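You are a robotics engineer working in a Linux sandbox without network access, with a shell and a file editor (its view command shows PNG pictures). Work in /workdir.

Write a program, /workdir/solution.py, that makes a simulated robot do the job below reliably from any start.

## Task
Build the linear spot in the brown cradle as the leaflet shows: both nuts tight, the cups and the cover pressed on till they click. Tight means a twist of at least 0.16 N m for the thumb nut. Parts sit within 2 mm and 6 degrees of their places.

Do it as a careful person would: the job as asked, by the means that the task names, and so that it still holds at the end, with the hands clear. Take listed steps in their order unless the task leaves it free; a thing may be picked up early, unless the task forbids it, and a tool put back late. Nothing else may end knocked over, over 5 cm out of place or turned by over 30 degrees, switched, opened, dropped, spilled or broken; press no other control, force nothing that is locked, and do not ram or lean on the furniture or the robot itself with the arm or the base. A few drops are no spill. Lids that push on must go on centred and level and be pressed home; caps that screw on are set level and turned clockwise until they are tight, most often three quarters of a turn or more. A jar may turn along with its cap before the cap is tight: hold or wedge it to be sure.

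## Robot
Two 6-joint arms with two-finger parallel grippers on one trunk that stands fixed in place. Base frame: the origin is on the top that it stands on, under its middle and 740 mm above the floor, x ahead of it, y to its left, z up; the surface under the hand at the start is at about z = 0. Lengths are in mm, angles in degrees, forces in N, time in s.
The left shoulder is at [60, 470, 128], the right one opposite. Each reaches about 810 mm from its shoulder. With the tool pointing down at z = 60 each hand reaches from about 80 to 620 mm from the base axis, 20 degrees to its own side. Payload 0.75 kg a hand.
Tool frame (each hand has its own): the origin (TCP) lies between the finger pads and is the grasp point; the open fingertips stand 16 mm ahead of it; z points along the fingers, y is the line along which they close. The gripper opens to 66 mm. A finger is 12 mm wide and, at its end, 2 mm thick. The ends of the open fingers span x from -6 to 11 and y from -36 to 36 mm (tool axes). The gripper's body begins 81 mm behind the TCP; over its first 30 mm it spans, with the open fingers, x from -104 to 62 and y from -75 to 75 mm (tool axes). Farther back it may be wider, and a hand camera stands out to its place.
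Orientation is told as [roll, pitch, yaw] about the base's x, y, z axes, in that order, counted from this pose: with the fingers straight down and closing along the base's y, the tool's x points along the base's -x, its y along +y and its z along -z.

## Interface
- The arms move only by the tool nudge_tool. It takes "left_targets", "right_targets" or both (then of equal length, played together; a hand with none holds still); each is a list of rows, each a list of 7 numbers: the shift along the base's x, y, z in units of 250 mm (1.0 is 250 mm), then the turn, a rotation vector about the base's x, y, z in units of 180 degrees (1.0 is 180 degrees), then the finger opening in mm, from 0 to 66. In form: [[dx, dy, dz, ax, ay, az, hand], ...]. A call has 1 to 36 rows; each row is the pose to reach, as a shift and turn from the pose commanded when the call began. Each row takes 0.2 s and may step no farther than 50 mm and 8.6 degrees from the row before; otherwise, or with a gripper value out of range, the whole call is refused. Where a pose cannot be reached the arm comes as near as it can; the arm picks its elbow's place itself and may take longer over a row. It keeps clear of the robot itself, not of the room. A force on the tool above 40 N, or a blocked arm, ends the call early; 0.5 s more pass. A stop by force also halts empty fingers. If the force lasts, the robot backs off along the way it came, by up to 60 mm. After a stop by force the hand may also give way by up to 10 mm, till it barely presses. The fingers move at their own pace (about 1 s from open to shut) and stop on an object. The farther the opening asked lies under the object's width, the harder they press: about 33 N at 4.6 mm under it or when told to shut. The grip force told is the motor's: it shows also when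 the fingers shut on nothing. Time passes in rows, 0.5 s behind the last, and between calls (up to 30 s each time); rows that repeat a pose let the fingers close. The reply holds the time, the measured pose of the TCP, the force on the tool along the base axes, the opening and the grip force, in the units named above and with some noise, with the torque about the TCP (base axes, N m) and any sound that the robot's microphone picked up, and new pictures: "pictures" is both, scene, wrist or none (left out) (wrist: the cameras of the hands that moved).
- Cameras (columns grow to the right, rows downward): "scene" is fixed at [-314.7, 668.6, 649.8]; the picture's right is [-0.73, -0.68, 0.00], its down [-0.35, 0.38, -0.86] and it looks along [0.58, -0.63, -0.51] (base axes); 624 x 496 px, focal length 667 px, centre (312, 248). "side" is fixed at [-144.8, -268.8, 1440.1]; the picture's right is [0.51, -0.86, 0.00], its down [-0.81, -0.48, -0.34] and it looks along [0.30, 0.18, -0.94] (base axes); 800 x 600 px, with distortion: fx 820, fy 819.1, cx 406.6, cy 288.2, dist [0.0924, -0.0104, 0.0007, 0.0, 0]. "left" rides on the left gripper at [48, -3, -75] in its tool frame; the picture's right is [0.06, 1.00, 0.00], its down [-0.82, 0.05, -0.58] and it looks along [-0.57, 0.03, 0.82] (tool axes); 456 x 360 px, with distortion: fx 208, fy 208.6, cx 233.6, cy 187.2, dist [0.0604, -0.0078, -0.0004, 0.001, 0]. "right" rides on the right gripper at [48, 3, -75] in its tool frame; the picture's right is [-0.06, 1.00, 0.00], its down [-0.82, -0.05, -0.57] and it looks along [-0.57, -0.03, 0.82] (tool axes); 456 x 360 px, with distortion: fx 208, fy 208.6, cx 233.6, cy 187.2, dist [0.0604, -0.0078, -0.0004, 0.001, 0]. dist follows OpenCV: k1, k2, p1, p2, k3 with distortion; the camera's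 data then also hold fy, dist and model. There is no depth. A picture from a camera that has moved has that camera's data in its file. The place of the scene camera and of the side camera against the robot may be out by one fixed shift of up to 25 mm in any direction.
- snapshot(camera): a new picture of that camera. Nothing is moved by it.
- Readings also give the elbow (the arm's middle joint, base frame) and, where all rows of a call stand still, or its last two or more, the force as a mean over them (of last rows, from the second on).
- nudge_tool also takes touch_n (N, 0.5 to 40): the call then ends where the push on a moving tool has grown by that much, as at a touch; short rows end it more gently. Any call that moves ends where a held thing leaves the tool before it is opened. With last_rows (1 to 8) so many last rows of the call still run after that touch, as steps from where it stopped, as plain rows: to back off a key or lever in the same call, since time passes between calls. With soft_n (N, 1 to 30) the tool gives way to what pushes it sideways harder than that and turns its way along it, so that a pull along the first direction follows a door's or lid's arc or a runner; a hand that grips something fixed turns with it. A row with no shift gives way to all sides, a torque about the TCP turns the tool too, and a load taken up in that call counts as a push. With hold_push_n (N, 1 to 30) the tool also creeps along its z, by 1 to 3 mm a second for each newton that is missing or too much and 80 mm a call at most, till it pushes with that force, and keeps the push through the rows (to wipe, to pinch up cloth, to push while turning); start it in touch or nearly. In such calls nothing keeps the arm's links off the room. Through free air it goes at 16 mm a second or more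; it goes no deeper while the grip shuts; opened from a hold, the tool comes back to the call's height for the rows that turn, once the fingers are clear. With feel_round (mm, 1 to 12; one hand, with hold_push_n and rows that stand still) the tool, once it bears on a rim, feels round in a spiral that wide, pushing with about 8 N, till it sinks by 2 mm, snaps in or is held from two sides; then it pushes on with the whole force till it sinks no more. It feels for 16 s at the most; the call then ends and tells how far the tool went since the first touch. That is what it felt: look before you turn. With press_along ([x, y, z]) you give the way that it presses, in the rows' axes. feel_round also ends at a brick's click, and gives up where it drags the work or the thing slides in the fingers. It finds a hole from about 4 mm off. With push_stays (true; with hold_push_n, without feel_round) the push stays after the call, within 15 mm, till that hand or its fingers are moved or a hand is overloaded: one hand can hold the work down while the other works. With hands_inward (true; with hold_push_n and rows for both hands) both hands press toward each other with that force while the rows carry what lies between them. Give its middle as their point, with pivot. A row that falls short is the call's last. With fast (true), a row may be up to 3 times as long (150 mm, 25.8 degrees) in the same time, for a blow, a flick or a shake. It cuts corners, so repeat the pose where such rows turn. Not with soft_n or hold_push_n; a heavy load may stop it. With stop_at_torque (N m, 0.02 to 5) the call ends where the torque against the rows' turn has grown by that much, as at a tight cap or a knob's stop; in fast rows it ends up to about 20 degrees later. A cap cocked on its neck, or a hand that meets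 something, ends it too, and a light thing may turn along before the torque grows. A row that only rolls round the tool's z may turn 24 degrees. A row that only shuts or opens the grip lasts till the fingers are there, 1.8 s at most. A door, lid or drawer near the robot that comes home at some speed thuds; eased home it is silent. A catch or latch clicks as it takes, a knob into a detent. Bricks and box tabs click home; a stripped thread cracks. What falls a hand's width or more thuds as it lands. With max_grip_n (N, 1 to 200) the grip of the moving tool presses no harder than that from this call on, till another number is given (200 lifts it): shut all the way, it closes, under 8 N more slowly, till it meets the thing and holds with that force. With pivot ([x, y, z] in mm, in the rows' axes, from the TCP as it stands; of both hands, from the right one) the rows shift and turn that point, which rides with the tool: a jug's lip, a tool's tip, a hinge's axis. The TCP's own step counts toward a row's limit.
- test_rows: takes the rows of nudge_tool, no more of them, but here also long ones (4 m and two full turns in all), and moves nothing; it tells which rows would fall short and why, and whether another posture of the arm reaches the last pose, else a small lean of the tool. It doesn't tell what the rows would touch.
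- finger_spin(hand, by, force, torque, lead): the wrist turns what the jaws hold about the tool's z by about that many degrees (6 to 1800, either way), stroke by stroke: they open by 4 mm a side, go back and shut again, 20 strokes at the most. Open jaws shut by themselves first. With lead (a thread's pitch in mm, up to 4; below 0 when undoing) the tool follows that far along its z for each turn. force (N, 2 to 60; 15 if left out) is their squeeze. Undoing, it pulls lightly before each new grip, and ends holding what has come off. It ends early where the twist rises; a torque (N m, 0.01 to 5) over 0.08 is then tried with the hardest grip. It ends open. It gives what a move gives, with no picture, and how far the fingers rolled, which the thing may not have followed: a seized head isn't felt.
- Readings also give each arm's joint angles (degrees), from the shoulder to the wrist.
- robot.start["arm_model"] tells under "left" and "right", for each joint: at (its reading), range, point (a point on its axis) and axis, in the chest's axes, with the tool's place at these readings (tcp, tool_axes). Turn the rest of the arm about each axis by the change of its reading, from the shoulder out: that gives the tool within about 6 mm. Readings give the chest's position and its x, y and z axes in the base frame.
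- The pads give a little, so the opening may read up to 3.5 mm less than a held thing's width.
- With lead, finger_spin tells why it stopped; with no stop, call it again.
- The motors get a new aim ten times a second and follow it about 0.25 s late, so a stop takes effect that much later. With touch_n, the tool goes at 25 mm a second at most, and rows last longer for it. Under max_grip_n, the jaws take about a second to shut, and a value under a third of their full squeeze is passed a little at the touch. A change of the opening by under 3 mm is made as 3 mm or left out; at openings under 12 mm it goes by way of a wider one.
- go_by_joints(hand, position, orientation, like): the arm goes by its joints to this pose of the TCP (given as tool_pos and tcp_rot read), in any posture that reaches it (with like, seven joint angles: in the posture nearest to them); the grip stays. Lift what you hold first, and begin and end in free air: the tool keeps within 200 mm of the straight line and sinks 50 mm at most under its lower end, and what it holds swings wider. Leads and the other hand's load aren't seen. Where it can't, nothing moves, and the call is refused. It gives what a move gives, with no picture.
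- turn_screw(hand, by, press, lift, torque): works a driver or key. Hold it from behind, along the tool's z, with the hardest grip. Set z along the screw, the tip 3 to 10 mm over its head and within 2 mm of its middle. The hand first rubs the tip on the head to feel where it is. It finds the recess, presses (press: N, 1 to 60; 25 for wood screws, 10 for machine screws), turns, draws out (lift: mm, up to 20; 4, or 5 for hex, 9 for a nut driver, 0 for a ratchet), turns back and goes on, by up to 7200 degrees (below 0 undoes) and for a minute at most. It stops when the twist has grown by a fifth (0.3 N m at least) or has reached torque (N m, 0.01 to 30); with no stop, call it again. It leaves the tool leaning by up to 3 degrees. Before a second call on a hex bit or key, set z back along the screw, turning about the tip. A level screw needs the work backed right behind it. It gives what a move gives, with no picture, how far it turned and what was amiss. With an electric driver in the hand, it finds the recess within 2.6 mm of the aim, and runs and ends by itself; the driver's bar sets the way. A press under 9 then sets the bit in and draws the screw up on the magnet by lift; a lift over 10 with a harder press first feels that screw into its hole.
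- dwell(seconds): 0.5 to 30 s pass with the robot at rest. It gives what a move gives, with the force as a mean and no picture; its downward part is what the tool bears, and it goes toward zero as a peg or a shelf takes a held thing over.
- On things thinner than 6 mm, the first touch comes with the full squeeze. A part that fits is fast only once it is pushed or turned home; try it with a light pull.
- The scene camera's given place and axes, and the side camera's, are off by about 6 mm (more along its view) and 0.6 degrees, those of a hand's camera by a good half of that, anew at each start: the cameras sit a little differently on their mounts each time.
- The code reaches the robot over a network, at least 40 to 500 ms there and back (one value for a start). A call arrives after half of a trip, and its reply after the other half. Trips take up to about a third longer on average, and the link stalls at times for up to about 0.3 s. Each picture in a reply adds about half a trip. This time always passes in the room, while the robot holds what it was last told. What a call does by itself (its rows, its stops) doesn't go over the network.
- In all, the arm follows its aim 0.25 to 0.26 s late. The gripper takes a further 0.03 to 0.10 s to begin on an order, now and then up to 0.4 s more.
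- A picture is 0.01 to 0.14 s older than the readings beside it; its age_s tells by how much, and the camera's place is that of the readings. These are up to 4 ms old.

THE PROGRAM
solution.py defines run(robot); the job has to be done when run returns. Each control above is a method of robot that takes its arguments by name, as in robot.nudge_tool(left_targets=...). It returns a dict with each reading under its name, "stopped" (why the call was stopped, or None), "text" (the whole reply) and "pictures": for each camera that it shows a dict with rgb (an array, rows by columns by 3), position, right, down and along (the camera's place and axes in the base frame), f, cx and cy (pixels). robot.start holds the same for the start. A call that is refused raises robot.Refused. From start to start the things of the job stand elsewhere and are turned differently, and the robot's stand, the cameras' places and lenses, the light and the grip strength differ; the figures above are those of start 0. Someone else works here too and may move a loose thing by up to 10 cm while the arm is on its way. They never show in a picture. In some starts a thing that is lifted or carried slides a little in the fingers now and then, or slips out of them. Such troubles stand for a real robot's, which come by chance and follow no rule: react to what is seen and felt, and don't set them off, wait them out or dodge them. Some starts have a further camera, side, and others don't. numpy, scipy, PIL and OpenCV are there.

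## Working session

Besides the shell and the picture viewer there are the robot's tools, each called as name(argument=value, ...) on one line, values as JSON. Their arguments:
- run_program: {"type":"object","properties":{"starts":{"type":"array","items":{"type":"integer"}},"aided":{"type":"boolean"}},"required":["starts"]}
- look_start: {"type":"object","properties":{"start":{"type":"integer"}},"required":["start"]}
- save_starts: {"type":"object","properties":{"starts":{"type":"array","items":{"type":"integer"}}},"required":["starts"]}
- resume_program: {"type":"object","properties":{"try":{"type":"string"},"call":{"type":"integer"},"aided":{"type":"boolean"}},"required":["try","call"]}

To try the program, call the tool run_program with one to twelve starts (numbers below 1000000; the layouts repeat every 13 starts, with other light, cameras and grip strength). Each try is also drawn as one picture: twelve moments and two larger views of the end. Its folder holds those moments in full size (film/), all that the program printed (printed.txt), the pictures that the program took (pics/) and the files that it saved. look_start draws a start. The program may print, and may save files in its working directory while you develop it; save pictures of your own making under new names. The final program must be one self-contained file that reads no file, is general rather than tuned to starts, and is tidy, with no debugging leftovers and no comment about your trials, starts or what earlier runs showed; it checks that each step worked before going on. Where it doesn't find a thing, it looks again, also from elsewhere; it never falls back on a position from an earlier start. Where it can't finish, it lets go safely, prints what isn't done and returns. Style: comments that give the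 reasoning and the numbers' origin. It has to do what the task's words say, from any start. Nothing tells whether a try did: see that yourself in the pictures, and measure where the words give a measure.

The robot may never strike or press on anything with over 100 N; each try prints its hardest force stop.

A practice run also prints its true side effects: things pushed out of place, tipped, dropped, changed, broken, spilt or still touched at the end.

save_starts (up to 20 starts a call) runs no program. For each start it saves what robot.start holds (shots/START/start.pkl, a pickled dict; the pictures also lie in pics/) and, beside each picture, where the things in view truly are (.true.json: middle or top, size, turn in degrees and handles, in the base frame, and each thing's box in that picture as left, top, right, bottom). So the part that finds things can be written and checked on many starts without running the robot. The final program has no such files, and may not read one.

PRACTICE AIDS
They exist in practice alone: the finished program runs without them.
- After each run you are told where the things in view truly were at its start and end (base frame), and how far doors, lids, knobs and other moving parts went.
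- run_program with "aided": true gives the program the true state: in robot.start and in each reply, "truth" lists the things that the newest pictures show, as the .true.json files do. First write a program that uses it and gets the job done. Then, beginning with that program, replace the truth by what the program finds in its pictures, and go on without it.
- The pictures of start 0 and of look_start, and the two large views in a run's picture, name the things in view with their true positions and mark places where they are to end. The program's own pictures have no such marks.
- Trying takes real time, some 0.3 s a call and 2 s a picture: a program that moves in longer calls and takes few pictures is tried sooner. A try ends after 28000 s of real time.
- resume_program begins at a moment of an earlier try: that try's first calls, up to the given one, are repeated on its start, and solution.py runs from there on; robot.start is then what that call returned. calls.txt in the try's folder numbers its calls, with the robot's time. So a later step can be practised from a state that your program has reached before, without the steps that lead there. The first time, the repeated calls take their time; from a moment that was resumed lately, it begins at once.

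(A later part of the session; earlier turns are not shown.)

```bash
cd /workdir/dev; cat src/h_plan.py; cat rec.py dv.py
```

```text
# --------------------------------------------------------------------------------------
# Planning: what stands in the way, and how to reach, see and carry things past it.
# --------------------------------------------------------------------------------------
TIP = np.array([2.5, 0.0, 17.0])        # the middle of the fingers' ends, in the tool's axes
# The mast, and each arm's foot plate and column, as the pictures show them.
ROBOT = Shape().solid(-52, 52, -52, 52, 0, 45, True).solid(-36, 36, -36, 36, 0, 100, True).solid(-56, 24, -40, 40, 0, 900, True)
for _y in (-470, 470):
    ROBOT.solid(-40, 160, _y - 100, _y + 100, 0, 22, True).solid(-20, 140, _y - 80, _y + 80, 0, 200, True)
# The height of the fingertips over a part's underside. They stay above what it is set on.
GRIP_HEIGHTS = {'sink': 14, 'bar': 0.8, 'strip': 0.0, 'carrier': 2, 'nut': 2.5, 'lens': 7.8, 'cup': 7, 'clip': 5, 'cover': 20}


def outline_balls(kind):
    """Points on a part's hull, for its way past other things."""
    length, width, height = SIZES[kind]
    ends = {'sink': (-135, 135), 'clip': (-6.4, 33)}.get(kind, (-length / 2, length / 2))
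    along = np.linspace(*ends, 2 + int(length / 25))
    return np.array([(x, y, z, 0) for x in along for y in (-width / 2, width / 2) for z in (0, height)])


def turns_of(kind):
    """The turns that leave a part as it is."""
    return [turn('z', angle * DEG) for angle in range(0, 360, 15 if kind in ROUND else 360 if kind == 'clip' else 180)]


def grasps_of(thing, to_fit):
    """Tool poses in the part's frame, each with a cost. The pads stay upright; the tool leans only
    along them. Its tip's edge is level at 5 degrees. A nut to be fitted has to be on the roll axis.
    A clip may be fetched by its broad faces, but at its place there is no room for that."""
    kind, height = thing.kind, GRIP_HEIGHTS[thing.kind]
    if kind == 'nut' and to_fit:
        return [(0.0, hand_pose((0, 0, height + TIP[2]), 0.0))]
    if kind in ('bar', 'strip') and thing.pose[2, 3] > 5:
        height = -2.0
    offsets = (0, -15, 15, -30, 30) if SIZES[kind][0] > 100 else (0,)
    headings = (0,) if kind != 'clip' else (0, 180) if to_fit else (0, 90, 180, 270)
    return [(abs(tilt - 5) / 12 + (offset / (12 if kind in ('sink', 'bar') else 20)) ** 2 + heading % 180 / 45,
             shift(offset, 0, height + 0.07 * abs(tilt - 5)) @ hand_pose((0, 0, 0), heading * DEG, tilt * DEG) @ shift(-TIP))
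            for tilt in (-19, -11, -3, 5, 13, 21, 29) for offset in offsets for heading in headings]


# One arm's way to take a part from one pose to another without letting go. `gap` is the room
# between each open finger and the part.
Transfer = collections.namedtuple('Transfer', 'cost arm grasp source goal gap')


class Room:
    def __init__(self, arms):
        self.arms = arms
        self.fixed, self.built, self.loose = [], [], []

    def things(self, without=None):
        return [thing for thing in self.fixed + self.built + self.loose if thing is not without]

    def solids(self, without=None):
        shape = gather(self.things(without)).join(ROBOT, weight=0)
        for cradle in self.fixed[:1]:
            shape.join(Shape().solid(-145, 145, -40, 50, 0, PLATE_TOP), cradle.pose, 0)
        return shape

    @staticmethod
    def clearance(solids, poses, balls, others=None):
        """For each tool pose, the least gap from its balls to the solids and to the other balls."""
        poses = np.array(poses)
        centres = np.einsum('nij,mj->nmi', poses[:, :3, :3], balls[:, :3]) + poses[:, None, :3, 3]
        gaps = solids.distance(centres)
        for *centre, radius in () if others is None else others:
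            gaps = np.minimum(gaps, np.linalg.norm(centres - centre, axis=2) - radius - 15)
        return (gaps - balls[:, 3]).min(1)

    @staticmethod
    def balls_of(arm):
        frames = arm.chain(arm.angles)
        balls = hand_balls(arm.opening) if arm.held is None else np.vstack([hand_balls(arm.width), arm.held_balls()])
        return np.vstack([moved(frames[-1], balls), arm_balls(frames)[3:]])

    def best_turns(self, arm, thing, grasps, pose, gaps, rise):
        """For each grasp, the cheapest of the part's equal turns at a pose: cost, pose, finger gap."""
        solids = self.solids(thing)
        options = [(index, pose @ spin) for index in range(len(grasps)) for spin in turns_of(thing.kind)]
        strains = [max(arm.strain(shift(0, 0, z) @ at @ grasps[index][1], 2) for z in (0, rise)) for index, at in options]
        options = [(strain, *option) for strain, option in zip(strains, options) if strain < math.inf]
        best = [(math.inf, None, 0)] * len(grasps)
        for gap in gaps if options else ():
            tools = [at @ grasps[index][1] for _, index, at in options]
            balls = hand_balls(SIZES[thing.kind][1] + 2 * gap)
            fingers = self.clearance(solids, tools, balls[balls[:, 3] == 0])
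            body = self.clearance(solids, tools, balls[balls[:, 3] > 0])
            for (strain, index, at), finger, bulk in zip(options, fingers, body):
                cost = strain + (gaps[0] - gap) / 3 + max(0, 7 - finger) ** 2 / 10 + max(0, 25 - bulk) ** 2 / 50
                if finger > -1.0 and bulk > 6 and cost < best[index][0]:
                    best[index] = (cost, at, gap)
        return best

    def transfers(self, things, goals, rise, to_fit=True):
        """The cheapest direct transfer, or None, for each part (rows) and goal (columns)."""
        table = [[None] * len(goals) for _ in things]
        for arm in self.arms:
            grasps = grasps_of(things[0], to_fit)
            places = [self.best_turns(arm, things[0], grasps, goal, (3.0,), rise) for goal in goals]
            for row, thing in zip(table, things):
                picks = self.best_turns(arm, thing, grasps, thing.pose, (9.0, 6.0, 3.5), APPROACH)
                for column, place in enumerate(places):
                    for (extra, grasp), (pick_cost, source, gap), (cost, goal, _) in zip(grasps, picks, place):
                        cost = extra + pick_cost + 1.5 * cost
                        if cost < (row[column].cost if row[column] else math.inf):
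                            row[column] = Transfer(cost, arm, grasp, source, goal, gap)
        return table

    def free_spots(self, thing):
        """Poses on the table with room round the part, at the eight places, 40 mm or more apart,
        that both arms reach best."""
        yaws = (0,) if thing.kind in ROUND else range(0, 360, 45)
        spots = [lying(x, y, yaw * DEG) for x in range(100, 480, 15) for y in range(-450, 451, 15) for yaw in yaws]
        gaps = self.clearance(self.solids(thing), spots, outline_balls(thing.kind))
        costs = [max(np.linalg.norm(spot[:2, 3] - arm.shoulder[:2]) for arm in self.arms) + 6 * max(0, 35 - gap)
                 for spot, gap in zip(spots, gaps)]
        spots, places = [spots[index] for index in np.argsort(costs) if gaps[index] > 15], []
        for spot in spots:
            if len(places) < 8 and all(math.dist(spot[:2, 3], place) > 40 for place in places):
                places.append(tuple(spot[:2, 3]))
        return [spot for spot in spots if tuple(spot[:2, 3]) in places]

    def detour(self, thing, goal, rise):
        """A transfer to a place on the table from which a direct one is possible. Its cost is that of both."""
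        spots = self.free_spots(thing)
        there = self.transfers([thing], spots, APPROACH, False)[0]
        onward = [row[0] for row in self.transfers([Thing(thing.kind, spot) for spot in spots], [goal], rise)]
        both = [first._replace(cost=first.cost + second.cost) for first, second in zip(there, onward) if first and second]
        return min(both, key=lambda transfer: transfer.cost, default=None)

    def route(self, arm, goal, opening):
        """Poses from where the hand is to a goal: up, across and down. The way is as low as the
        things allow, so that what slips out does not fall far, but it clears a loose part that
        was moved unseen."""
        balls = hand_balls(max(opening, arm.width))
        if arm.held is not None:
            balls = np.vstack([hand_balls(arm.width), arm.held_balls()])
        solids, others, start = self.solids(arm.held), self.balls_of(arm.other), arm.tool
        ends = self.clearance(solids, [start, goal], balls, others)
        depth = start[2, 3] - moved(start, balls)[:, 2].min()
        best = (-math.inf, None)
        for height in (45, 70, 95, 125, 160, 200):
            up, over = arm.raised(start, height + depth), arm.raised(goal, height + depth)
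            middle = (arm.polar(up) + arm.polar(over)) / 2
            for radius in (None, 400, 300):
                stops = [up, over] if radius is None else [up, arm.from_polar(np.r_[middle[0], radius, middle[2:]]), over]
                across = [pose for a, b in zip(stops, stops[1:]) for pose in arm.path(b, a, 12)]
                legs = (arm.path(up, start, 12), across, arm.path(goal, over, 12))
                if any(arm.strain(pose, -3) == math.inf for leg in legs for pose in leg[::2]):
                    continue
                needed = (min(10, ends[0] - 2), min(10, ends.max()), min(10, ends[1] - 2))
                margin = min(self.clearance(solids, leg, balls, others).min() - need for leg, need in zip(legs, needed))
                if margin > best[0]:
                    stops = [start, *stops, goal]
                    best = (margin, [pose for a, b in zip(stops, stops[1:]) if np.abs(a - b).max() > 0.01
                                     for pose in arm.path(b, a)])
                if margin >= 0:
                    return best[1]
        if best[0] < -6:
            raise Trouble('no free way for the %s arm' % arm.side)
        return best[1]

    def viewpoint(self, arm, target, ways, distance, others=None, seed=0):
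        """A tool pose from which the camera sees a point, clear of its own fingers and the other
        hand, as nearly as can be from one of the given directions and at the given distance."""
        others = self.balls_of(arm.other) if others is None else others
        random, options = np.random.default_rng(seed), []
        for _ in range(2500):
            way = unit(ways[random.integers(len(ways))])
            toward = unit(way + random.normal(0, 0.25, 3))
            away = distance * random.uniform(0.9, 1.5)
            tilt, swing = random.uniform(-15, 45) * DEG, random.uniform(-math.pi, math.pi)
            tool = hand_pose((0, 0, 0), swing, tilt)
            camera = tool @ arm.camera_on_tool()
            x, y, z = -toward @ camera[:3, :3]
            # The part of the picture above the fingers, with a margin for the target's size.
            if z > 0 and abs(x / z) < 0.6 and -0.6 < y / z < -0.28:
                tool[:3, 3] = target + toward * away - camera[:3, 3]
                sight = target + toward * np.linspace(25, away, 12)[:, None]
                hidden = (np.linalg.norm(sight[:, None] - others[:, :3], axis=2) < others[:, 3] + 6).any()
                cost = arm.strain(tool, 3) / 3 + 12 * (1 - way @ toward) + 4 * (away / distance - 1) + abs(x / z)
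                if tool[2, 3] > 62 and cost < math.inf and not hidden:
                    options.append((cost, tool))
        options.sort(key=lambda option: option[0])
        gaps = self.clearance(self.solids(), [tool for _, tool in options], hand_balls(66), others) if options else ()
        return next((tool for (_, tool), gap in zip(options, gaps) if gap > 14), None)
import pickle, time as _time, glob, numpy as np, traceback, io
np.set_printoptions(suppress=True, precision=2, linewidth=170, legacy="1.25")
class Rec:
    """Wraps the robot: logs every call, saves checkpoints."""
    def __init__(s, robot, base=0):
        s._r = robot; s.start = robot.start; s.Refused = robot.Refused; s.log = []; s.tag = ''; s.base = base; s.first = dict(robot.start)
    def __getattr__(s, name):
        if name.startswith('_'): raise AttributeError(name)
        f = getattr(s._r, name)
        def call(**kw):
            t = _time.time()
            try: rep = f(**kw)
            except s.Refused as e:
                print('REFUSED', s.n, name, e); raise
            s.log.append((s.tag, name, kw, dict(rep), _time.time() - t))
            if rep.get('stopped'): print('STOP', s.n, s.tag, rep['stopped'])
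            odd = {k: v for k, v in rep.items() if k not in s.first and k not in ('stopped', 'pictures', 'text') and 'allow a turn' not in k and 'mean force' not in k}
            if odd: print('  #', s.n, odd)
            return rep
        return call
    @property
    def n(s): return s.base + len(s.log)
    def save(s): pickle.dump((s.first, s.log, s.base), open('log.pkl', 'wb'))
    def keep(s, name, state):
        class P(pickle.Pickler):
            def persistent_id(self, o): return 'robot' if o is s else None
        with open(f'ck_{name}.pkl', 'wb') as f: P(f).dump((s.n, s.first, state))
        print('CHECKPOINT', name, s.n)
def restore(robot, run, name):
    R = Rec(robot)
    class U(pickle.Unpickler):
        def persistent_load(self, p): return R
    R.base, R.first, state = U(open(sorted(glob.glob(f'/workdir/runs/{run}*'))[0] + f'/ck_{name}.pkl', 'rb')).load()
    return R, state
import sys,os,pickle,glob
HERE=os.path.dirname(os.path.abspath(__file__))
PIXEL_MIDDLE=0.5
os.system(HERE+'/mk.sh')
from sol import *
import rec
from sheet import sheet,pics
import lib0
def draw(pic,seen,shape,k=3,crop=None,cover=None,gamma=1,im=None):
    if im is None: im=cv2.resize((255*(pic.rgb[:,:,::-1]/255)**gamma).astype(np.uint8),None,fx=k,fy=k,interpolation=cv2.INTER_CUBIC)
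    m=Marks(pic,seen,shape,cover)
    if len(m.points):
        m.search(3);gap,tr=m.match(seen,.7)
        for p,g,t in zip(m.pixels,gap,tr):
            cv2.circle(im,tuple(np.round(((p+.5)*k-.5)*8).astype(int)),9,(0,255,0) if (abs(g)<.9 and t>.03) else (255,0,255),-1,cv2.LINE_AA,3)
    if crop and len(m.points):
        lo=np.maximum(((m.pixels.min(0)-crop)*k).astype(int),0);hi=((m.pixels.max(0)+crop)*k).astype(int)
        im=im[lo[1]:hi[1],lo[0]:hi[0]]
    return im
def shapefit(make,par,free,obs,its=4,reach=(4,2.5,1.5,1.5),doubt=spread(30,10),tie=None,verbose=True):
    """obs: list of [pic, seen]; fits params 'free' and a pose per picture."""
    par=dict(par)
    for rc in reach:
        sh=make(**par);n=len(free);H=np.eye(n)*1e-2;g=np.zeros(n);tot=0;ss=0
        alt=[make(**{**par,k:par[k]+1e-4}) for k in free]
        for o in obs:
            pic=o[0];d=o[2] if len(o)>2 else doubt
            f=Fit([(pic,np.eye(4))],sh,o[1],d,(rc,));seen=f.pose
            if len(o)<=2:o[1]=seen
            m=Marks(pic,seen,sh)
            if len(m.points)<10: continue
            m.search(rc+1);gap,tr=m.match(seen,max(.6,rc*.5));A=m.slopes(seen);w=tr*m.weights/.25
            eye=inverse(seen)[:3,3];B=np.zeros((len(gap),n));P0=sh.facing(eye)[0]
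            for j,s2 in enumerate(alt):
                P1=s2.facing(eye)[0]
                if P1.shape==P0.shape:B[:,j]=(np.clip((P1-P0)[m.index]/1e-4,-5,5)*A[:,:3]).sum(1)
            AW=A.T*w;pr=np.linalg.inv(d);S=np.linalg.inv(AW@A+pr);C=AW@B
            ga=AW@gap-(pr@to_twist(inverse(o[1])@seen))
            H+=(B.T*w)@B-C.T@S@C;g+=(B.T*w)@gap-C.T@S@ga;tot+=w.sum();ss+=w@gap**2
        dx=np.linalg.solve(H,g)
        for k,d in zip(free,dx):par[k]+=d
    sd=np.sqrt(np.diag(np.linalg.inv(H)))
    if verbose:print('rms %.3f'%np.sqrt(ss/tot),' '.join('%s=%.2f(%.2f)'%(k,par[k],s) for k,s in zip(free,sd)))
    return par
def ortho(pic,seen,x0,x1,y0,y1,z,k):
    gx,gy=np.meshgrid(x0+(np.arange(int((x1-x0)*k))+.5)/k,y1-(np.arange(int((y1-y0)*k))+.5)/k)
    L=carry(seen,np.dstack([gx,gy,gx*0+z]));px=pic.project(L)
    return pic.sample(px),pic.shows(px),L
def grid(im,x0,y1,k,step=10):
    im=np.ascontiguousarray(im)
    for x in np.arange(np.ceil(x0/step)*step,x0+im.shape[1]/k,step):
        u=int((x-x0)*k);cv2.line(im,(u,0),(u,8),(0,255,255));cv2.putText(im,'%g'%x,(u-8,20),0,.35,(0,255,255))
    for y in np.arange(np.floor(y1/step)*step,y1-im.shape[0]/k,-step):
        v=int((y1-y)*k);cv2.line(im,(0,v),(8,v),(0,255,255));cv2.putText(im,'%g'%y,(10,v+4),0,.35,(0,255,255))
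    return im
np.set_printoptions(suppress=True,linewidth=170,precision=2)
class Fake:
    def __init__(s,start):s.start=start
def loadrun(run):
    start,L,*base=pickle.load(open(sorted(glob.glob(f'/workdir/runs/{run}*'))[0]+'/log.pkl','rb'))
    L=[('','',{},{},0)]*(base[0] if base else 0)+L
    A=[Arm(Link(Fake(start)),h) for h in('left','right')];A[0].other,A[1].other=A[::-1]
    return start,L,A
def handpics(L,arms,tags=None):
    V=[]
    for i,(t,n,kw,r,dt) in enumerate(L):
        if tags is None or t in tags or t.split(' ')[0] in tags:
            for a in arms:
                if a.side in (r.get('pictures') or {}) and a.side+'_joint angles' in r:p=HandPicture(a,r);p.tag=t;p.call=i+1;V.append(p)
    return V
def bgr(p,g=1):return (255*(p.rgb[...,::-1]/255)**g).astype(np.uint8)
class Dummy:
    start={};Refused=Exception
def ck(run,name):return rec.restore(Dummy(),run,name)[1]
import json
NAMES={'heat sink':'sink','copper bar':'bar','led strip':'strip','lens carrier':'carrier','spring clip':'clip','cell lens':'lens','thumb nut':'nut','glare cup':'cup'}
def topose(t):
    k=NAMES.get(t['name'],'cover');P=lying(*t['centre'][:2],t['yaw']*DEG,t['foot_top_z'][0]);return k,P
def truth(s):
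    T={}
    for f in glob.glob(f'/workdir/shots/{s%13}/pics/*.true.json'):
        for t in json.load(open(f))['things']:T[(t['name'],*t['centre'])]=t
    return list(T.values())
def survey(s,cals=None):
    start,L,arms=loadrun(f'010_start{s}');E,C=(cals or pickle.load(open(HERE+'/cal12.pkl','rb')))[s]
    for a,e in zip(arms,E):a.errors=e.copy()
    V=handpics(L,arms)
    for a in arms:a.table_colour=np.median([np.median(p.rgb[p.clear],0) for p in V if p.arm is a and p.tag=='survey'],0)
    return arms,C,V
def runpics(run,name):
    st=ck(run,name);job=st[0] if isinstance(st,tuple) else st;start,L,_=loadrun(run);return job,handpics(L,job.arms),L
def zoom(p,P,shape,r=70,k=5,at=(0,0,0),cover=None,g=.7,marks=True):
    seen=inverse(p.pose)@P;c=p.project(carry(seen,at));im=draw(p,seen,shape,k,cover=cover,gamma=g) if marks else cv2.resize(bgr(p,g),None,fx=k,fy=k,interpolation=cv2.INTER_CUBIC)
    return cv2.getRectSubPix(im,(2*r*k,int(1.5*r*k)),tuple(map(float,(c+.5)*k)))
```

```bash
cd /workdir/dev; sed -n 1,290p src/i_job.py
```

```text
# --------------------------------------------------------------------------------------
# The job.
# --------------------------------------------------------------------------------------
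# In the leaflet's order. `places` run along the cradle. The rest are heights of the underside: when
# seated; at the gates, where the part meets something that it has to pass; and where it is let go.
Step = collections.namedtuple('Step', 'places seat gates let_go')
STEPS = {'sink': Step((0,), 10.0, (18.0,), 8.5), 'bar': Step((0,), 40.0, (64.0,), 39.0),
         'strip': Step((0,), 44.0, (64.0,), 43.0), 'carrier': Step((0,), 45.6, (64.0,), 44.6),
         'nut': Step(STUDS, 53.6, (64.0,), 56.6), 'lens': Step(CELLS, 47.6, (53.6,), 48.6),
         'cup': Step(CELLS, 53.6, (62.6,), 59.0), 'clip': Step(TABS, 25.0, (39.5,), 25.0),
         'cover': Step((0,), 36.3, (68.0, 54.0, 40.0), 36.0)}
LOADS = {'sink': 3.0, 'bar': 2.0, 'carrier': 0.4, 'cover': 0.6}         # N, from the arm's sag
HOVER = 6.0
# Radius about the shoulder, tilt and azimuths whose pictures cover an arm's half of the table.
SURVEY = ((175, -22, (20, -20, -60, -100)), (260, 0, (-85, -35, 15)), (390, 0, (5, -35, -75)), (470, 15, (-65, -35, -5)))
CAMERA_DOUBT = spread(0.4, 0.12)                            # what calibration leaves
STACK_DOUBT = spread((0.8, 0.8, 0.05), (0.02, 0.02, 0.3))   # the play in the cradle


def note(*words):
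    print(*words)


def gap_of(a, b):
    twist = to_twist(inverse(b) @ a)
    return np.r_[twist[:3], twist[3:] / DEG]


def is_long(kind):
    return SIZES[kind][0] > 100


def levelled(pose, height):
    return lying(*pose[:2, 3], yaw_of(pose), height)


class Job:
    def __init__(self, robot):
        self.link = Link(robot)
        self.arms = [Arm(self.link, side) for side in ('left', 'right')]
        self.arms[0].other, self.arms[1].other = self.arms[::-1]
        self.room = Room(self.arms)
        self.source = None              # where the part in hand was taken from
        self.first_hold = None          # and how it lay in the fingers then
        self.pending = None             # the part that is set on but not yet fast, and its place
        self.last_seen = {}             # kind: where a part went missing
        self.searches = 0

    @property
    def cradle(self):
        return self.room.fixed[0].pose

    # ---- Moving about ----
    @staticmethod
    def parking(arm):
        return arm.from_polar([0, 250, 190, 0, 0, 0])

    def travel(self, arm, goal, opening=None):
        if arm.lost:
            arm.rise()
        arm.follow(self.room.route(arm, goal, opening or arm.opening), opening)

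    def park(self, arm):
        if np.linalg.norm(arm.tool[:3, 3] - self.parking(arm)[:3, 3]) > 20:
            self.travel(arm, self.parking(arm))

    # ---- Looking ----
    def sweep(self, arm, swing=0.0):
        """At 200 mm the hand passes over everything, the leaflet included."""
        pictures = []
        for radius, tilt, azimuths in SURVEY:
            for azimuth in (np.array(azimuths) + swing) * DEG * arm.sign:
                place = arm.shoulder[:2] + radius * np.array([math.cos(azimuth), math.sin(azimuth)])
                self.travel(arm, hand_pose((*place, 200), azimuth, tilt * DEG), 66)
                pictures.append(arm.look())
        self.park(arm)
        return pictures

    def study_cradle(self, arm, seed):
        """Pictures of the cradle with the wrist bent many ways, which tells its joints' errors apart."""
        random, poses, solids = np.random.default_rng(seed), [], self.room.solids()
        for _ in range(3000):
            tool = hand_pose((0, 0, 0), -arm.sign * random.uniform(-50, 170) * DEG,
                             random.uniform(-10, 35) * DEG, random.uniform(-20, 20) * DEG)
            target = carry(self.cradle, (arm.sign * np.sign(self.cradle[1, 0]) * random.uniform(0, 100), 15, PLATE_TOP))
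            tool[:3, 3] = target - carry(tool @ arm.mount, unit((0, -0.35, 1)) * random.uniform(160, 240))
            # Uncalibrated, the hand may be 25 mm off, and the tallest part has 54.
            if (len(poses) < 10 and tool[2, 3] > 95 and arm.strain(tool, 6) < math.inf
                    and self.room.clearance(solids, [tool], hand_balls(66))[0] > 50):
                poses.append(tool)
        pictures = []
        for tool in sorted(poses, key=lambda pose: arm.polar(pose)[5]):
            self.travel(arm, tool)
            pictures.append(arm.look())
        self.park(arm)
        return pictures

    def take_stock(self, pictures):
        """The distinct kinds go first and rule out their places for the others."""
        top, self.room.loose = TopView(pictures), []
        for kind in ('strip', 'bar', 'cover', 'carrier', 'sink', 'nut', 'clip', 'cup', 'lens'):
            if self.goals(kind):
                self.room.loose += top.parts(kind, len(self.goals(kind)), self.room.solids())
        note('stock', [(thing.kind, round(thing.score, 2), *map(round, thing.pose[:3, 3])) for thing in self.room.loose], len(self.room.loose))

    def survey(self):
        for arm in self.arms:
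            arm.reset(self.parking(arm))
        pictures = []
        for arm in self.arms:
            own = self.sweep(arm)
            arm.table_colour = np.median([np.median(picture.rgb[picture.clear], 0) for picture in own], 0)
            pictures += own
        top = TopView(pictures)
        cradle, leaflet = Thing('cradle', top.cradle()), Thing('leaflet', top.leaflet())
        self.room.fixed = [cradle, leaflet]
        for seed, arm in enumerate(self.arms):
            pictures += self.study_cradle(arm, seed)
        score = calibrate(self.arms, pictures, cradle)
        leaflet.pose = Fit(views_of(pictures, leaflet.pose, 20), leaflet.shape, TopView(pictures).leaflet(),
                           spread(5, 2), (7, 4, 2)).pose
        rails = Thing('rails', cradle.pose)
        self.room.fixed.append(rails)
        self.take_stock(pictures)
        # The parts that lie flat on the table spread the calibration over all of it.
        sightings = [(picture, cradle, cradle.shape) for picture in pictures]
        for thing in self.room.loose:
            if thing.kind not in ('bar', 'strip', 'sink') and abs(thing.pose[2, 3]) < 6:
                thing.pose = levelled(thing.pose, 0.0)
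                sightings += [(picture, thing, thing.shape) for picture, _ in views_of(pictures, thing.pose)]
        score = min(score, adjust(self.arms, sightings, (4, 2.5, 1.5, 1.5)))
        note('calibration', round(score, 2), cradle.pose[:2, 3], yaw_of(cradle.pose) / DEG)
        rails.pose = cradle.pose
        for thing in self.room.loose:
            thing.pose = Fit(views_of(pictures, thing.pose), thing.shape, thing.pose, spread(2, 1), (3, 1.5, 1.5)).pose

    def lose(self, thing):
        self.room.loose.remove(thing)
        self.last_seen[thing.kind] = thing.pose[:3, 3] * (1, 1, 0)

    def search(self, kind):
        """Looks for a part from three sides round where it went missing; else over the whole table."""
        self.searches += 1
        if kind in self.last_seen:
            place, pictures = self.last_seen.pop(kind), []
            arm = min(self.arms, key=lambda arm: np.linalg.norm(arm.shoulder - place))
            self.park(arm.other)
            inward = lying(0, 0, math.atan2(*(arm.shoulder - place)[1::-1]))
            for way in ((0.5, -0.5, 1), (0.3, 0, 1), (0.5, 0.5, 1)):
                tool = self.room.viewpoint(arm, place, [carry(inward, way)], 240, seed=self.searches)
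                if tool is not None:
                    self.travel(arm, tool, 66)
                    pictures.append(arm.look())
            found = TopView(pictures, place[:2] - 190, place[:2] + 190).parts(kind, 1, self.room.solids())
            note('  found', [(round(thing.score, 2), thing.pose[:3, 3]) for thing in found], 'near', place)
            self.room.loose += found
            if found:
                return
        for arm in self.arms:
            self.park(arm)
        self.take_stock([picture for arm in self.arms for picture in self.sweep(arm, (12, -12, 0)[self.searches % 3])])
        if not any(thing.kind == kind for thing in self.room.loose):
            raise Trouble('no %s is to be seen' % kind)

    def aligned(self, views, things, near, doubt):
        """The rigid motion that brings some things to where the views show them."""
        frame = shift(near)
        shape = Shape().join(gather(things, 1.0), inverse(frame))
        cover = gather([thing for thing in self.room.things() if thing not in things])
        fit = Fit(views, shape, frame, doubt, (1.5 + 3 * doubt[0, 0] ** 0.5, 1.5, 1.5), cover)
        note('    aligned', [thing.kind for thing in things][:1], gap_of(fit.pose, frame), round(fit.score, 2), round(fit.count))
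        return fit.pose @ inverse(frame)

    def steadied(self, picture, near, on_stack=True):
        """A view whose camera pose is corrected by where it shows the cradle and what is built on it."""
        camera = picture.pose
        for things, doubt in ((self.room.fixed[:1], CAMERA_DOUBT), (self.room.built * on_stack, STACK_DOUBT)):
            if things:
                camera = inverse(self.aligned([(picture, camera)], things, near, doubt)) @ camera
        return picture, camera

    def follow_stack(self, pictures, near):
        """The assembly can slide in the cradle, and the carrier on the studs."""
        views = [self.steadied(picture, near, False) for picture in pictures]
        upper = [thing for thing in self.room.built if thing.kind in ('carrier', 'lens', 'cup')]
        for things, doubt in ((self.room.built, 2 * STACK_DOUBT), (upper, STACK_DOUBT / 4)):
            if things:
                motion = self.aligned(views, things, near, doubt)
                for thing in things:
                    thing.pose = levelled(motion @ thing.pose, thing.pose[2, 3])

    # ---- Taking ----
    def take(self, thing, transfer):
        arm, width = transfer.arm, span(thing.kind, inverse(transfer.grasp))
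        thing.pose = transfer.source
        self.park(arm.other)
        self.travel(arm, shift(0, 0, APPROACH) @ thing.pose @ transfer.grasp, min(66, width + 30))
        self.refit(thing, arm.look(), spread((1.5, 1.5, 0.5), (0.5, 0.5, 2)))
        arm.grip(width + 2 * transfer.gap)
        arm.go(shift(0, 0, 6) @ thing.pose @ transfer.grasp, step=10)
        self.refit(thing, arm.look(), spread((0.7, 0.7, 0.4), (0.4, 0.4, 1)))
        tool = thing.pose @ transfer.grasp
        arm.settle(tool, TIP, 1.0, 2 * DEG)
        # For the thinnest parts the fingertips have to be right on the table.
        on_table = carry(tool, TIP)[2] < 1.2
        short = arm.lower(tool, TIP, -1.5 * on_table, 2.0)
        arm.relax(4.0 * on_table)
        note('  at grasp', gap_of(arm.tool, tool))
        if short > 4 or abs(arm.grip(0) - width + 1.0) > 3.2:
            self.lose(thing)
            raise Trouble('the fingers did not close on the ' + thing.kind)
        if on_table:
            arm.relax()
        arm.held, arm.hold, arm.load = thing, inverse(arm.tool) @ thing.pose, LOADS.get(thing.kind, 0.1)
        self.source = thing.pose
        self.in_hand(arm, spread((0.5, 2, 0.5), (1, 0.5, 2)))
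        self.first_hold = arm.hold
        arm.rise()
        self.in_hand(arm, spread(0.7, 1))

    def refit(self, thing, picture, doubt):
        guesses = [thing.pose @ shift(x, y) for x in (0, -4, 4) for y in (0, -4, 4)]
        fit = best_fit([(picture, picture.pose)], thing.shape, guesses, doubt, gather(self.room.things(thing)))
        note('  refit', thing.kind, gap_of(fit.pose, thing.pose), round(fit.score, 2), round(fit.count))
        if fit.score < 0.55:
            self.lose(thing)
            raise Trouble('the %s is not where it was' % thing.kind)
        thing.pose = fit.pose

    def in_hand(self, arm, doubt):
        """Finds the part in the fingers. It can have slid along the pads, or turned between them."""
        picture = arm.look()
        slips = sorted(itertools.product((0, -5, 5), (0, 4, 8), (0, -4, 4, -9, 9, -15, 15)), key=np.linalg.norm)
        guesses = [shift(x, 0, z + 12) @ turn('y', pitch * DEG) @ shift(0, 0, -12) @ arm.hold for x, z, pitch in slips]
        fit = best_fit([(picture, arm.camera_on_tool())], arm.held.shape, guesses, doubt)
        note('  in hand', gap_of(fit.pose, arm.hold), round(fit.score, 2), round(fit.count), arm.width)
        if fit.score < 0.5 or not arm.holds():
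            raise Trouble('the %s has slipped' % arm.held.kind)
        arm.hold, arm.held.pose = fit.pose, picture.tool @ fit.pose

    # ---- Setting on ----
    def watch(self, arm, goal, height):
        """The own camera sees little beside a long part, and judges its pitch poorly. So the other
        one comes to where it sees the part's end from the side and from above."""
        watcher, across = arm.other, self.cradle[:3, 1]
        end = 95 * is_long(arm.held.kind) * np.sign(goal[1, 0]) * watcher.sign
        target = carry(levelled(goal, height), (end, 0, SIZES[arm.held.kind][2] / 2))
        others = np.vstack([self.room.balls_of(arm) + (0, 0, z, 0) for z in (goal[2, 3] - height, 0, APPROACH)])
        tool = self.room.viewpoint(watcher, target, (across + UP, -across + UP), 135, others)
        if tool is None:
            return [arm]
        self.travel(watcher, tool, 66)
        return [watcher, arm]

    def measure(self, arm, goal, doubt, lookers):
        """Finds the held part against the assembly, and so how the hand in effect holds it."""
        thing, pictures = arm.held, [looker.look() for looker in lookers]
        thing.pose = pictures[-1].tool @ arm.hold
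        views = [self.steadied(picture, goal[:3, 3]) for picture in pictures]
        guesses = [thing.pose @ shift(x) for x in ((0, -4, 4, -8, 8) if is_long(thing.kind) else (0,))]
        fit = best_fit(views, thing.shape, guesses, doubt, gather(self.room.things(thing)))
        note('  measured', gap_of(fit.pose, thing.pose), round(fit.score, 2), 'off', gap_of(fit.pose, goal))
        if fit.score < 0.55:
            return self.in_hand(arm, spread(1, 1.5))
        thing.pose, arm.hold = fit.pose, inverse(pictures[-1].tool) @ fit.pose

    def line_up(self, arm, gate, lookers):
        """Leaves the part hovering so that the shoulder lowers it straight through a gate."""
        twist = (0.25 if is_long(arm.held.kind) else 1.5) * DEG
        arm.go(shift(0, 0, HOVER) @ gate @ inverse(arm.hold), step=6)
        for doubt, within in ((spread((2.5, 1, 1), 1), 0.9), (spread(0.4, 0.4), 0.45)):
            self.measure(arm, gate, doubt, lookers)
            arm.settle(gate @ inverse(arm.hold), arm.hold[:3, 3], within, twist)
            note('  settled', self.link.robot.n, arm.offset(gate @ inverse(arm.hold), arm.hold[:3, 3])[0] / (1, 1, DEG))

    def lower_part(self, arm, place, height, force=4.0, sway=SWAY):
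        """Lowers the held part toward a height, steering it down to a place. Gives the height reached."""
        reached = arm.lower(place @ inverse(arm.hold), arm.hold[:3, 3], height - place[2, 3], force, sway)
        note('  lowered to', height, self.link.robot.n, gap_of(arm.tool @ arm.hold, place), self.link.reply[arm.side + '_wrist_force'])
        return reached + place[2, 3]

    def thread(self, arm, goal, lookers):
        """Takes the held part through its gates and down. Tells whether it got there."""
        step = STEPS[arm.held.kind]
        for height in step.gates:
            gate, below = levelled(goal, height), max(height - 5, step.let_go)
            self.line_up(arm, gate, lookers)
            # The cover's last gate is too near its seat to be told from it.
```

```bash
cd /workdir/dev; sed -n 290,540p src/i_job.py
```

```text
            # The cover's last gate is too near its seat to be told from it.
            passed = height - 2 if height > step.seat + 5 else math.inf
            if all(self.lower_part(arm, gate, below, 4.0, sway) > passed for sway in (SWAY, 2 * SWAY)):
                return False
        return below == step.let_go or self.lower_part(arm, goal, step.let_go, 2.0 if arm.held.kind == 'clip' else 4.0) < step.seat + 10

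    def insert(self, arm, goal):
        """Gives the arms whose cameras see the part at its place."""
        top = STEPS[arm.held.kind].gates[0]
        above = levelled(goal, top + HOVER + 12)
        self.travel(arm, above @ inverse(arm.hold))
        lookers = [arm]
        for attempt in range(3):
            self.in_hand(arm, spread(1, 1.5))
            slid = np.linalg.norm(arm.hold[:3, 3] - self.first_hold[:3, 3]) > 1.3
            if len(lookers) == 1 and (is_long(arm.held.kind) or slid or attempt):
                lookers = self.watch(arm, goal, top + HOVER)
            if self.thread(arm, goal, lookers):
                return lookers
            arm.rise(above[2, 3] - (arm.tool @ arm.hold)[2, 3])
        raise Trouble('the %s does not go on' % arm.held.kind)

    def release(self, arm):
        thing = arm.held
        thing.pose, arm.held, arm.load = arm.tool @ arm.hold, None, 0.0
        arm.relax()
        arm.grip(span(thing.kind, arm.hold) + 7)
        arm.rise()

    def set_down(self, arm, spot):
        thing = arm.held
        self.travel(arm, shift(0, 0, 15) @ spot @ inverse(arm.hold))
        self.in_hand(arm, spread(1, 1.5))
        arm.go(shift(0, 0, 4) @ spot @ inverse(arm.hold), step=5)
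        self.lower_part(arm, spot, spot[2, 3] - 1.5, 2.0, 0.0)
        self.release(arm)
        thing.pose = shift(np.r_[thing.pose[:2, 3] - spot[:2, 3], 0]) @ spot

    # ---- Making fast ----
    def regrip(self, arm, seat, roll):
        """Takes a nut anew, with the wrist rolled back and the fingertips 6 mm over the nut's seat."""
        arm.grip(SIZES['nut'][1] + 9)
        if arm.lost:
            arm.rise()
        tool = hand_pose(carry(seat, (0, 0, 6 + TIP[2])), 0.0)
        tool = tool @ turn('z', roll - arm.angles_for(tool)[5])
        arm.roll(roll, 22 * DEG)
        if abs(arm.tool[2, 3] - tool[2, 3]) > 3.0:
            arm.go(shift(0, 0, max(4.0, arm.tool[2, 3] - tool[2, 3] - 15)) @ tool, step=8)
            arm.settle(tool, np.zeros(3), 1.0, 5 * DEG)
            arm.lower(tool, np.zeros(3))
            arm.relax()
        elif np.linalg.norm(arm.tool[:2, 3] - tool[:2, 3]) > 2.0:
            arm.settle(tool, np.zeros(3), 1.0, 5 * DEG)
            arm.relax()
        note('   regrip', self.link.robot.n, arm.tool[:3, 3] - tool[:3, 3])
        if abs(arm.grip(0) - SIZES['nut'][1]) > 3:
            raise Trouble('the nut is not between the fingers')

    def screw_down(self, arm, seat):
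        """About six turns of 1 mm. Free, the wrist reads up to 0.13 N m, all of it its own friction.
        The pads slip at 0.3 N m, and would walk off the nut if they went on slipping."""
        for _ in range(18):
            try:
                torque = arm.roll(120 * DEG, 7.5 * DEG, stop_at_torque=0.1)
                note('   stroke', torque, arm.tool[:3, 3] - seat[:3, 3])
            except Trouble:
                self.regrip(arm, seat, 0.0)
                torques = []
                while len(torques) < 8 and max(torques, default=0) < 0.3:
                    torques.append(arm.roll(3 * DEG * (len(torques) + 1), 1.5 * DEG))
                note('   torques', torques)
                if max(torques) > 0.22:
                    arm.relax()
                    arm.grip(SIZES['nut'][1] + 9)
                    return arm.rise()
            else:
                arm.relax()
                self.regrip(arm, seat, -120 * DEG)
        raise Trouble('the nut does not get tight')

    def upright_over(self, top, headings):
        """A leaning hand would bear on one side only: the arm and pose that stand best on a place."""
        options = [(arm.strain(shift(0, 0, APPROACH) @ tool, 2) + tilt, arm, tool)
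                   for arm in self.arms for heading in headings for tilt in (3, 7, 11, 15)
                   for tool in [hand_pose(top, heading, tilt * DEG) @ shift(-TIP)]]
        return min(options, key=lambda option: option[0])[1:]

    def press(self, thing, goal):
        """Both fingertips press till it snaps: on the cover beside its middle hole, and in a cup
        as a wedge, which centres itself 6 mm deep where fingertips on the rim would tip it."""
        if thing.kind == 'cup':
            top, opening, headings, depths = carry(goal, (0, 0, 21)), 11, np.arange(0, 360, 15) * DEG, (3, 10)
        else:
            top, opening, headings, depths = carry(goal, (16, 0, 39.2)), 28, yaw_of(goal) + np.array([0, math.pi]), (-2.5, 3)
        arm, tool = self.upright_over(top, headings)
        self.park(arm.other)
        self.travel(arm, shift(0, 0, APPROACH) @ tool, 66)
        picture, camera = self.check_seat(thing, goal, [arm.look()])[0]
        tool = picture.pose @ inverse(camera) @ shift(np.r_[thing.pose[:2, 3] - goal[:2, 3], 0]) @ tool
        arm.go(shift(0, 0, 7) @ tool, opening, step=6)
        arm.settle(tool, TIP, 0.5, 5 * DEG)
        snaps, depth = self.link.snaps, -arm.lower(tool, TIP, -9, 3.0)
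        note('  touch', arm.side, depth, gap_of(arm.tool, tool), arm.width, math.degrees(math.acos(-tool[2, 2])))
        if depths[0] < depth < depths[1]:
            arm.push(TIP)
        arm.grip(opening - 4)
        arm.rise()
        if self.link.snaps == snaps:
            raise Trouble('the %s did not click' % thing.kind)
        return arm

    def check_seat(self, thing, goal, pictures, proud=0.0):
        """Finds a part at its place, or up to so many mm over it. Elsewhere it counts as loose again."""
        thing.pose = goal
        views = [self.steadied(picture, goal[:3, 3]) for picture in pictures]
        tilts, slides = ((0, -2, 2, -5, 5), (0, -4, 4)) if is_long(thing.kind) else ((0,), (0,))
        guesses = [goal @ shift(x, 0, z) @ turn('y', tilt * DEG) for z in (0, 4, 8) for tilt in tilts for x in slides]
        fit = best_fit(views, thing.shape, guesses, spread(1.5, 1.5), gather(self.room.things(thing)))
        thing.pose = fit.pose
        off = carry(inverse(goal) @ fit.pose, [(end * SIZES[thing.kind][0] / 2, 0, 0) for end in (-1, 0, 1)])
        note('  seat', thing.kind, gap_of(fit.pose, goal), round(fit.score, 2), round(fit.count))
        if fit.score < 0.45 or np.hypot(*off[1, :2]) > 3.0 or off[:, 2].max() > 3.0 + proud:
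            self.pending = None
            if fit.score < 0.6:
                self.lose(thing)
            raise Trouble('the %s is not seated' % thing.kind)
        return views

    # ---- The order of work ----
    def goals(self, kind):
        """The places that are still free for a kind of part."""
        step, base = STEPS[kind], self.cradle
        for thing in self.room.built:
            if thing.kind == 'sink' or (thing.kind == 'carrier' and kind in ('lens', 'cup')):
                base = thing.pose
        goals = [levelled(base, step.seat) @ lying(x, 0, math.pi * (x < 0)) for x in step.places]
        taken = [thing.pose[:2, 3] for thing in self.room.built if thing.kind == kind]
        return [goal for goal in goals if all(np.linalg.norm(goal[:2, 3] - place) > 12 for place in taken)]

    def choose(self, kind):
        """Pairs the loose parts with the free places so that few need a second hand. A part that
        lies on the assembly goes first."""
        things, goals = [thing for thing in self.room.loose if thing.kind == kind], self.goals(kind)
        things = [thing for thing in things if thing.pose[2, 3] > 20] or things
        rise = STEPS[kind].gates[0] - STEPS[kind].seat + HOVER + 12
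        table = self.room.transfers(things, goals, rise)
        costs = np.array([[min(transfer.cost, 40) if transfer else 50 for transfer in row] for row in table])
        row, column = min(zip(*linear_sum_assignment(costs)), key=lambda pair: costs[pair])
        # At a cost of 10 the arm is stretched out or leans far; two easy transfers are safer.
        detour = self.room.detour(things[row], goals[column], rise) if costs[row, column] > 10 else None
        if detour and detour.cost + 6 < costs[row, column]:
            return things[row], detour, False
        if table[row][column] is None:
            raise Trouble('neither arm can bring the %s to its place' % kind)
        return things[row], table[row][column], True

    def advance(self, kind):
        """Brings one part to its place and makes it fast, or brings it within the other arm's reach."""
        lookers = None
        if self.pending is None:
            if not any(thing.kind == kind for thing in self.room.loose):
                self.search(kind)
            thing, transfer, direct = self.choose(kind)
            arm = transfer.arm
            note(kind.upper(), self.link.robot.n, round(self.link.reply['t']), arm.side, direct, round(transfer.cost, 1), thing.pose[:3, 3], transfer.goal[:3, 3], 'tilt', round(math.degrees(math.acos(-transfer.grasp[2, 2]))), transfer.gap)
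            self.take(thing, transfer)
            if not direct:
                return self.set_down(arm, transfer.goal)
            lookers = self.insert(arm, transfer.goal)
            self.pending = thing, transfer.goal, arm
            if kind == 'nut':
                arm.held, arm.load = None, 0.0
            else:
                self.release(arm)
        thing, goal, arm = self.pending
        thing.pose = goal
        if kind == 'nut':
            if lookers is None:
                self.travel(arm, hand_pose(carry(goal, (0, 0, 40 + TIP[2])), arm.polar(goal)[0]), 66)
                self.check_seat(thing, goal, [arm.look()], 7.0)
                self.regrip(arm, goal, -120 * DEG)
            self.screw_down(arm, goal)
        elif kind in ('cup', 'cover'):
            lookers = [self.press(thing, goal)]
        lookers = lookers or [arm]
        lookers[-1].grip(66)
        pictures = [looker.look() for looker in lookers]
        self.check_seat(thing, goal, pictures)
        self.pending, thing.pose = None, levelled(thing.pose, goal[2, 3])
        self.room.loose.remove(thing)
        self.room.built.append(thing)
        self.follow_stack(pictures, goal[:3, 3])
        note('  sink at', gap_of(self.room.built[0].pose, self.cradle)[[0, 1, 5]])

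    def recover(self):
        """Leaves both hands empty and clear of the work. A part that is still held goes back to
        where it lay, or to a free place if that was on the assembly."""
        for arm in self.arms:
            thing = arm.held
            if thing is not None and arm.holds():
                try:
                    arm.rise()
                    self.set_down(arm, self.source if self.source[2, 3] < 20 else self.room.free_spots(thing)[0])
                except Trouble:
                    self.put_down(arm)
            if arm.held is not None:
                thing.pose, arm.held, arm.load = arm.tool @ arm.hold, None, 0.0
                self.lose(thing)
            if arm.tool[2, 3] < 110:
                arm.grip(arm.width + 8)
                arm.rise()

    def put_down(self, arm):
        """Lowers whatever is between the fingers till it meets the table, over the nearest free place."""
        if arm.holds():
            spot = min(self.room.free_spots(arm.held), key=lambda spot: np.linalg.norm(spot[:2, 3] - arm.tool[:2, 3]))
            tool = shift(spot[:3, 3] - (arm.tool @ arm.hold)[:3, 3]) @ arm.tool
            self.travel(arm, shift(0, 0, 20) @ tool)
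            arm.lower(tool, TIP, -3, 3.0, 0.0)
            arm.relax()

    def build(self):
        self.survey()
        for kind in STEPS:
            self.finish(kind)

    def finish(self, kind):
        """Each part may need a second hand and a second try, and a few more are spare."""
        for _ in range(3 * len(STEPS[kind].places) + 5):
            try:
                self.advance(kind)
            except Trouble as trouble:
                note('TROUBLE', self.link.robot.n, trouble)
                self.recover()
            if not self.goals(kind):
                return
        raise Trouble('the %s could not be fitted' % kind)


def run(robot):
    job = Job(robot)
    try:
        job.build()
    except Trouble as trouble:
        missing = [kind for kind in STEPS if not job.room.fixed or job.goals(kind)]
        print('Stopped: %s. Not done: %s.' % (trouble, ', '.join(missing)))
    for arm in job.arms:
        job.park(arm)
```

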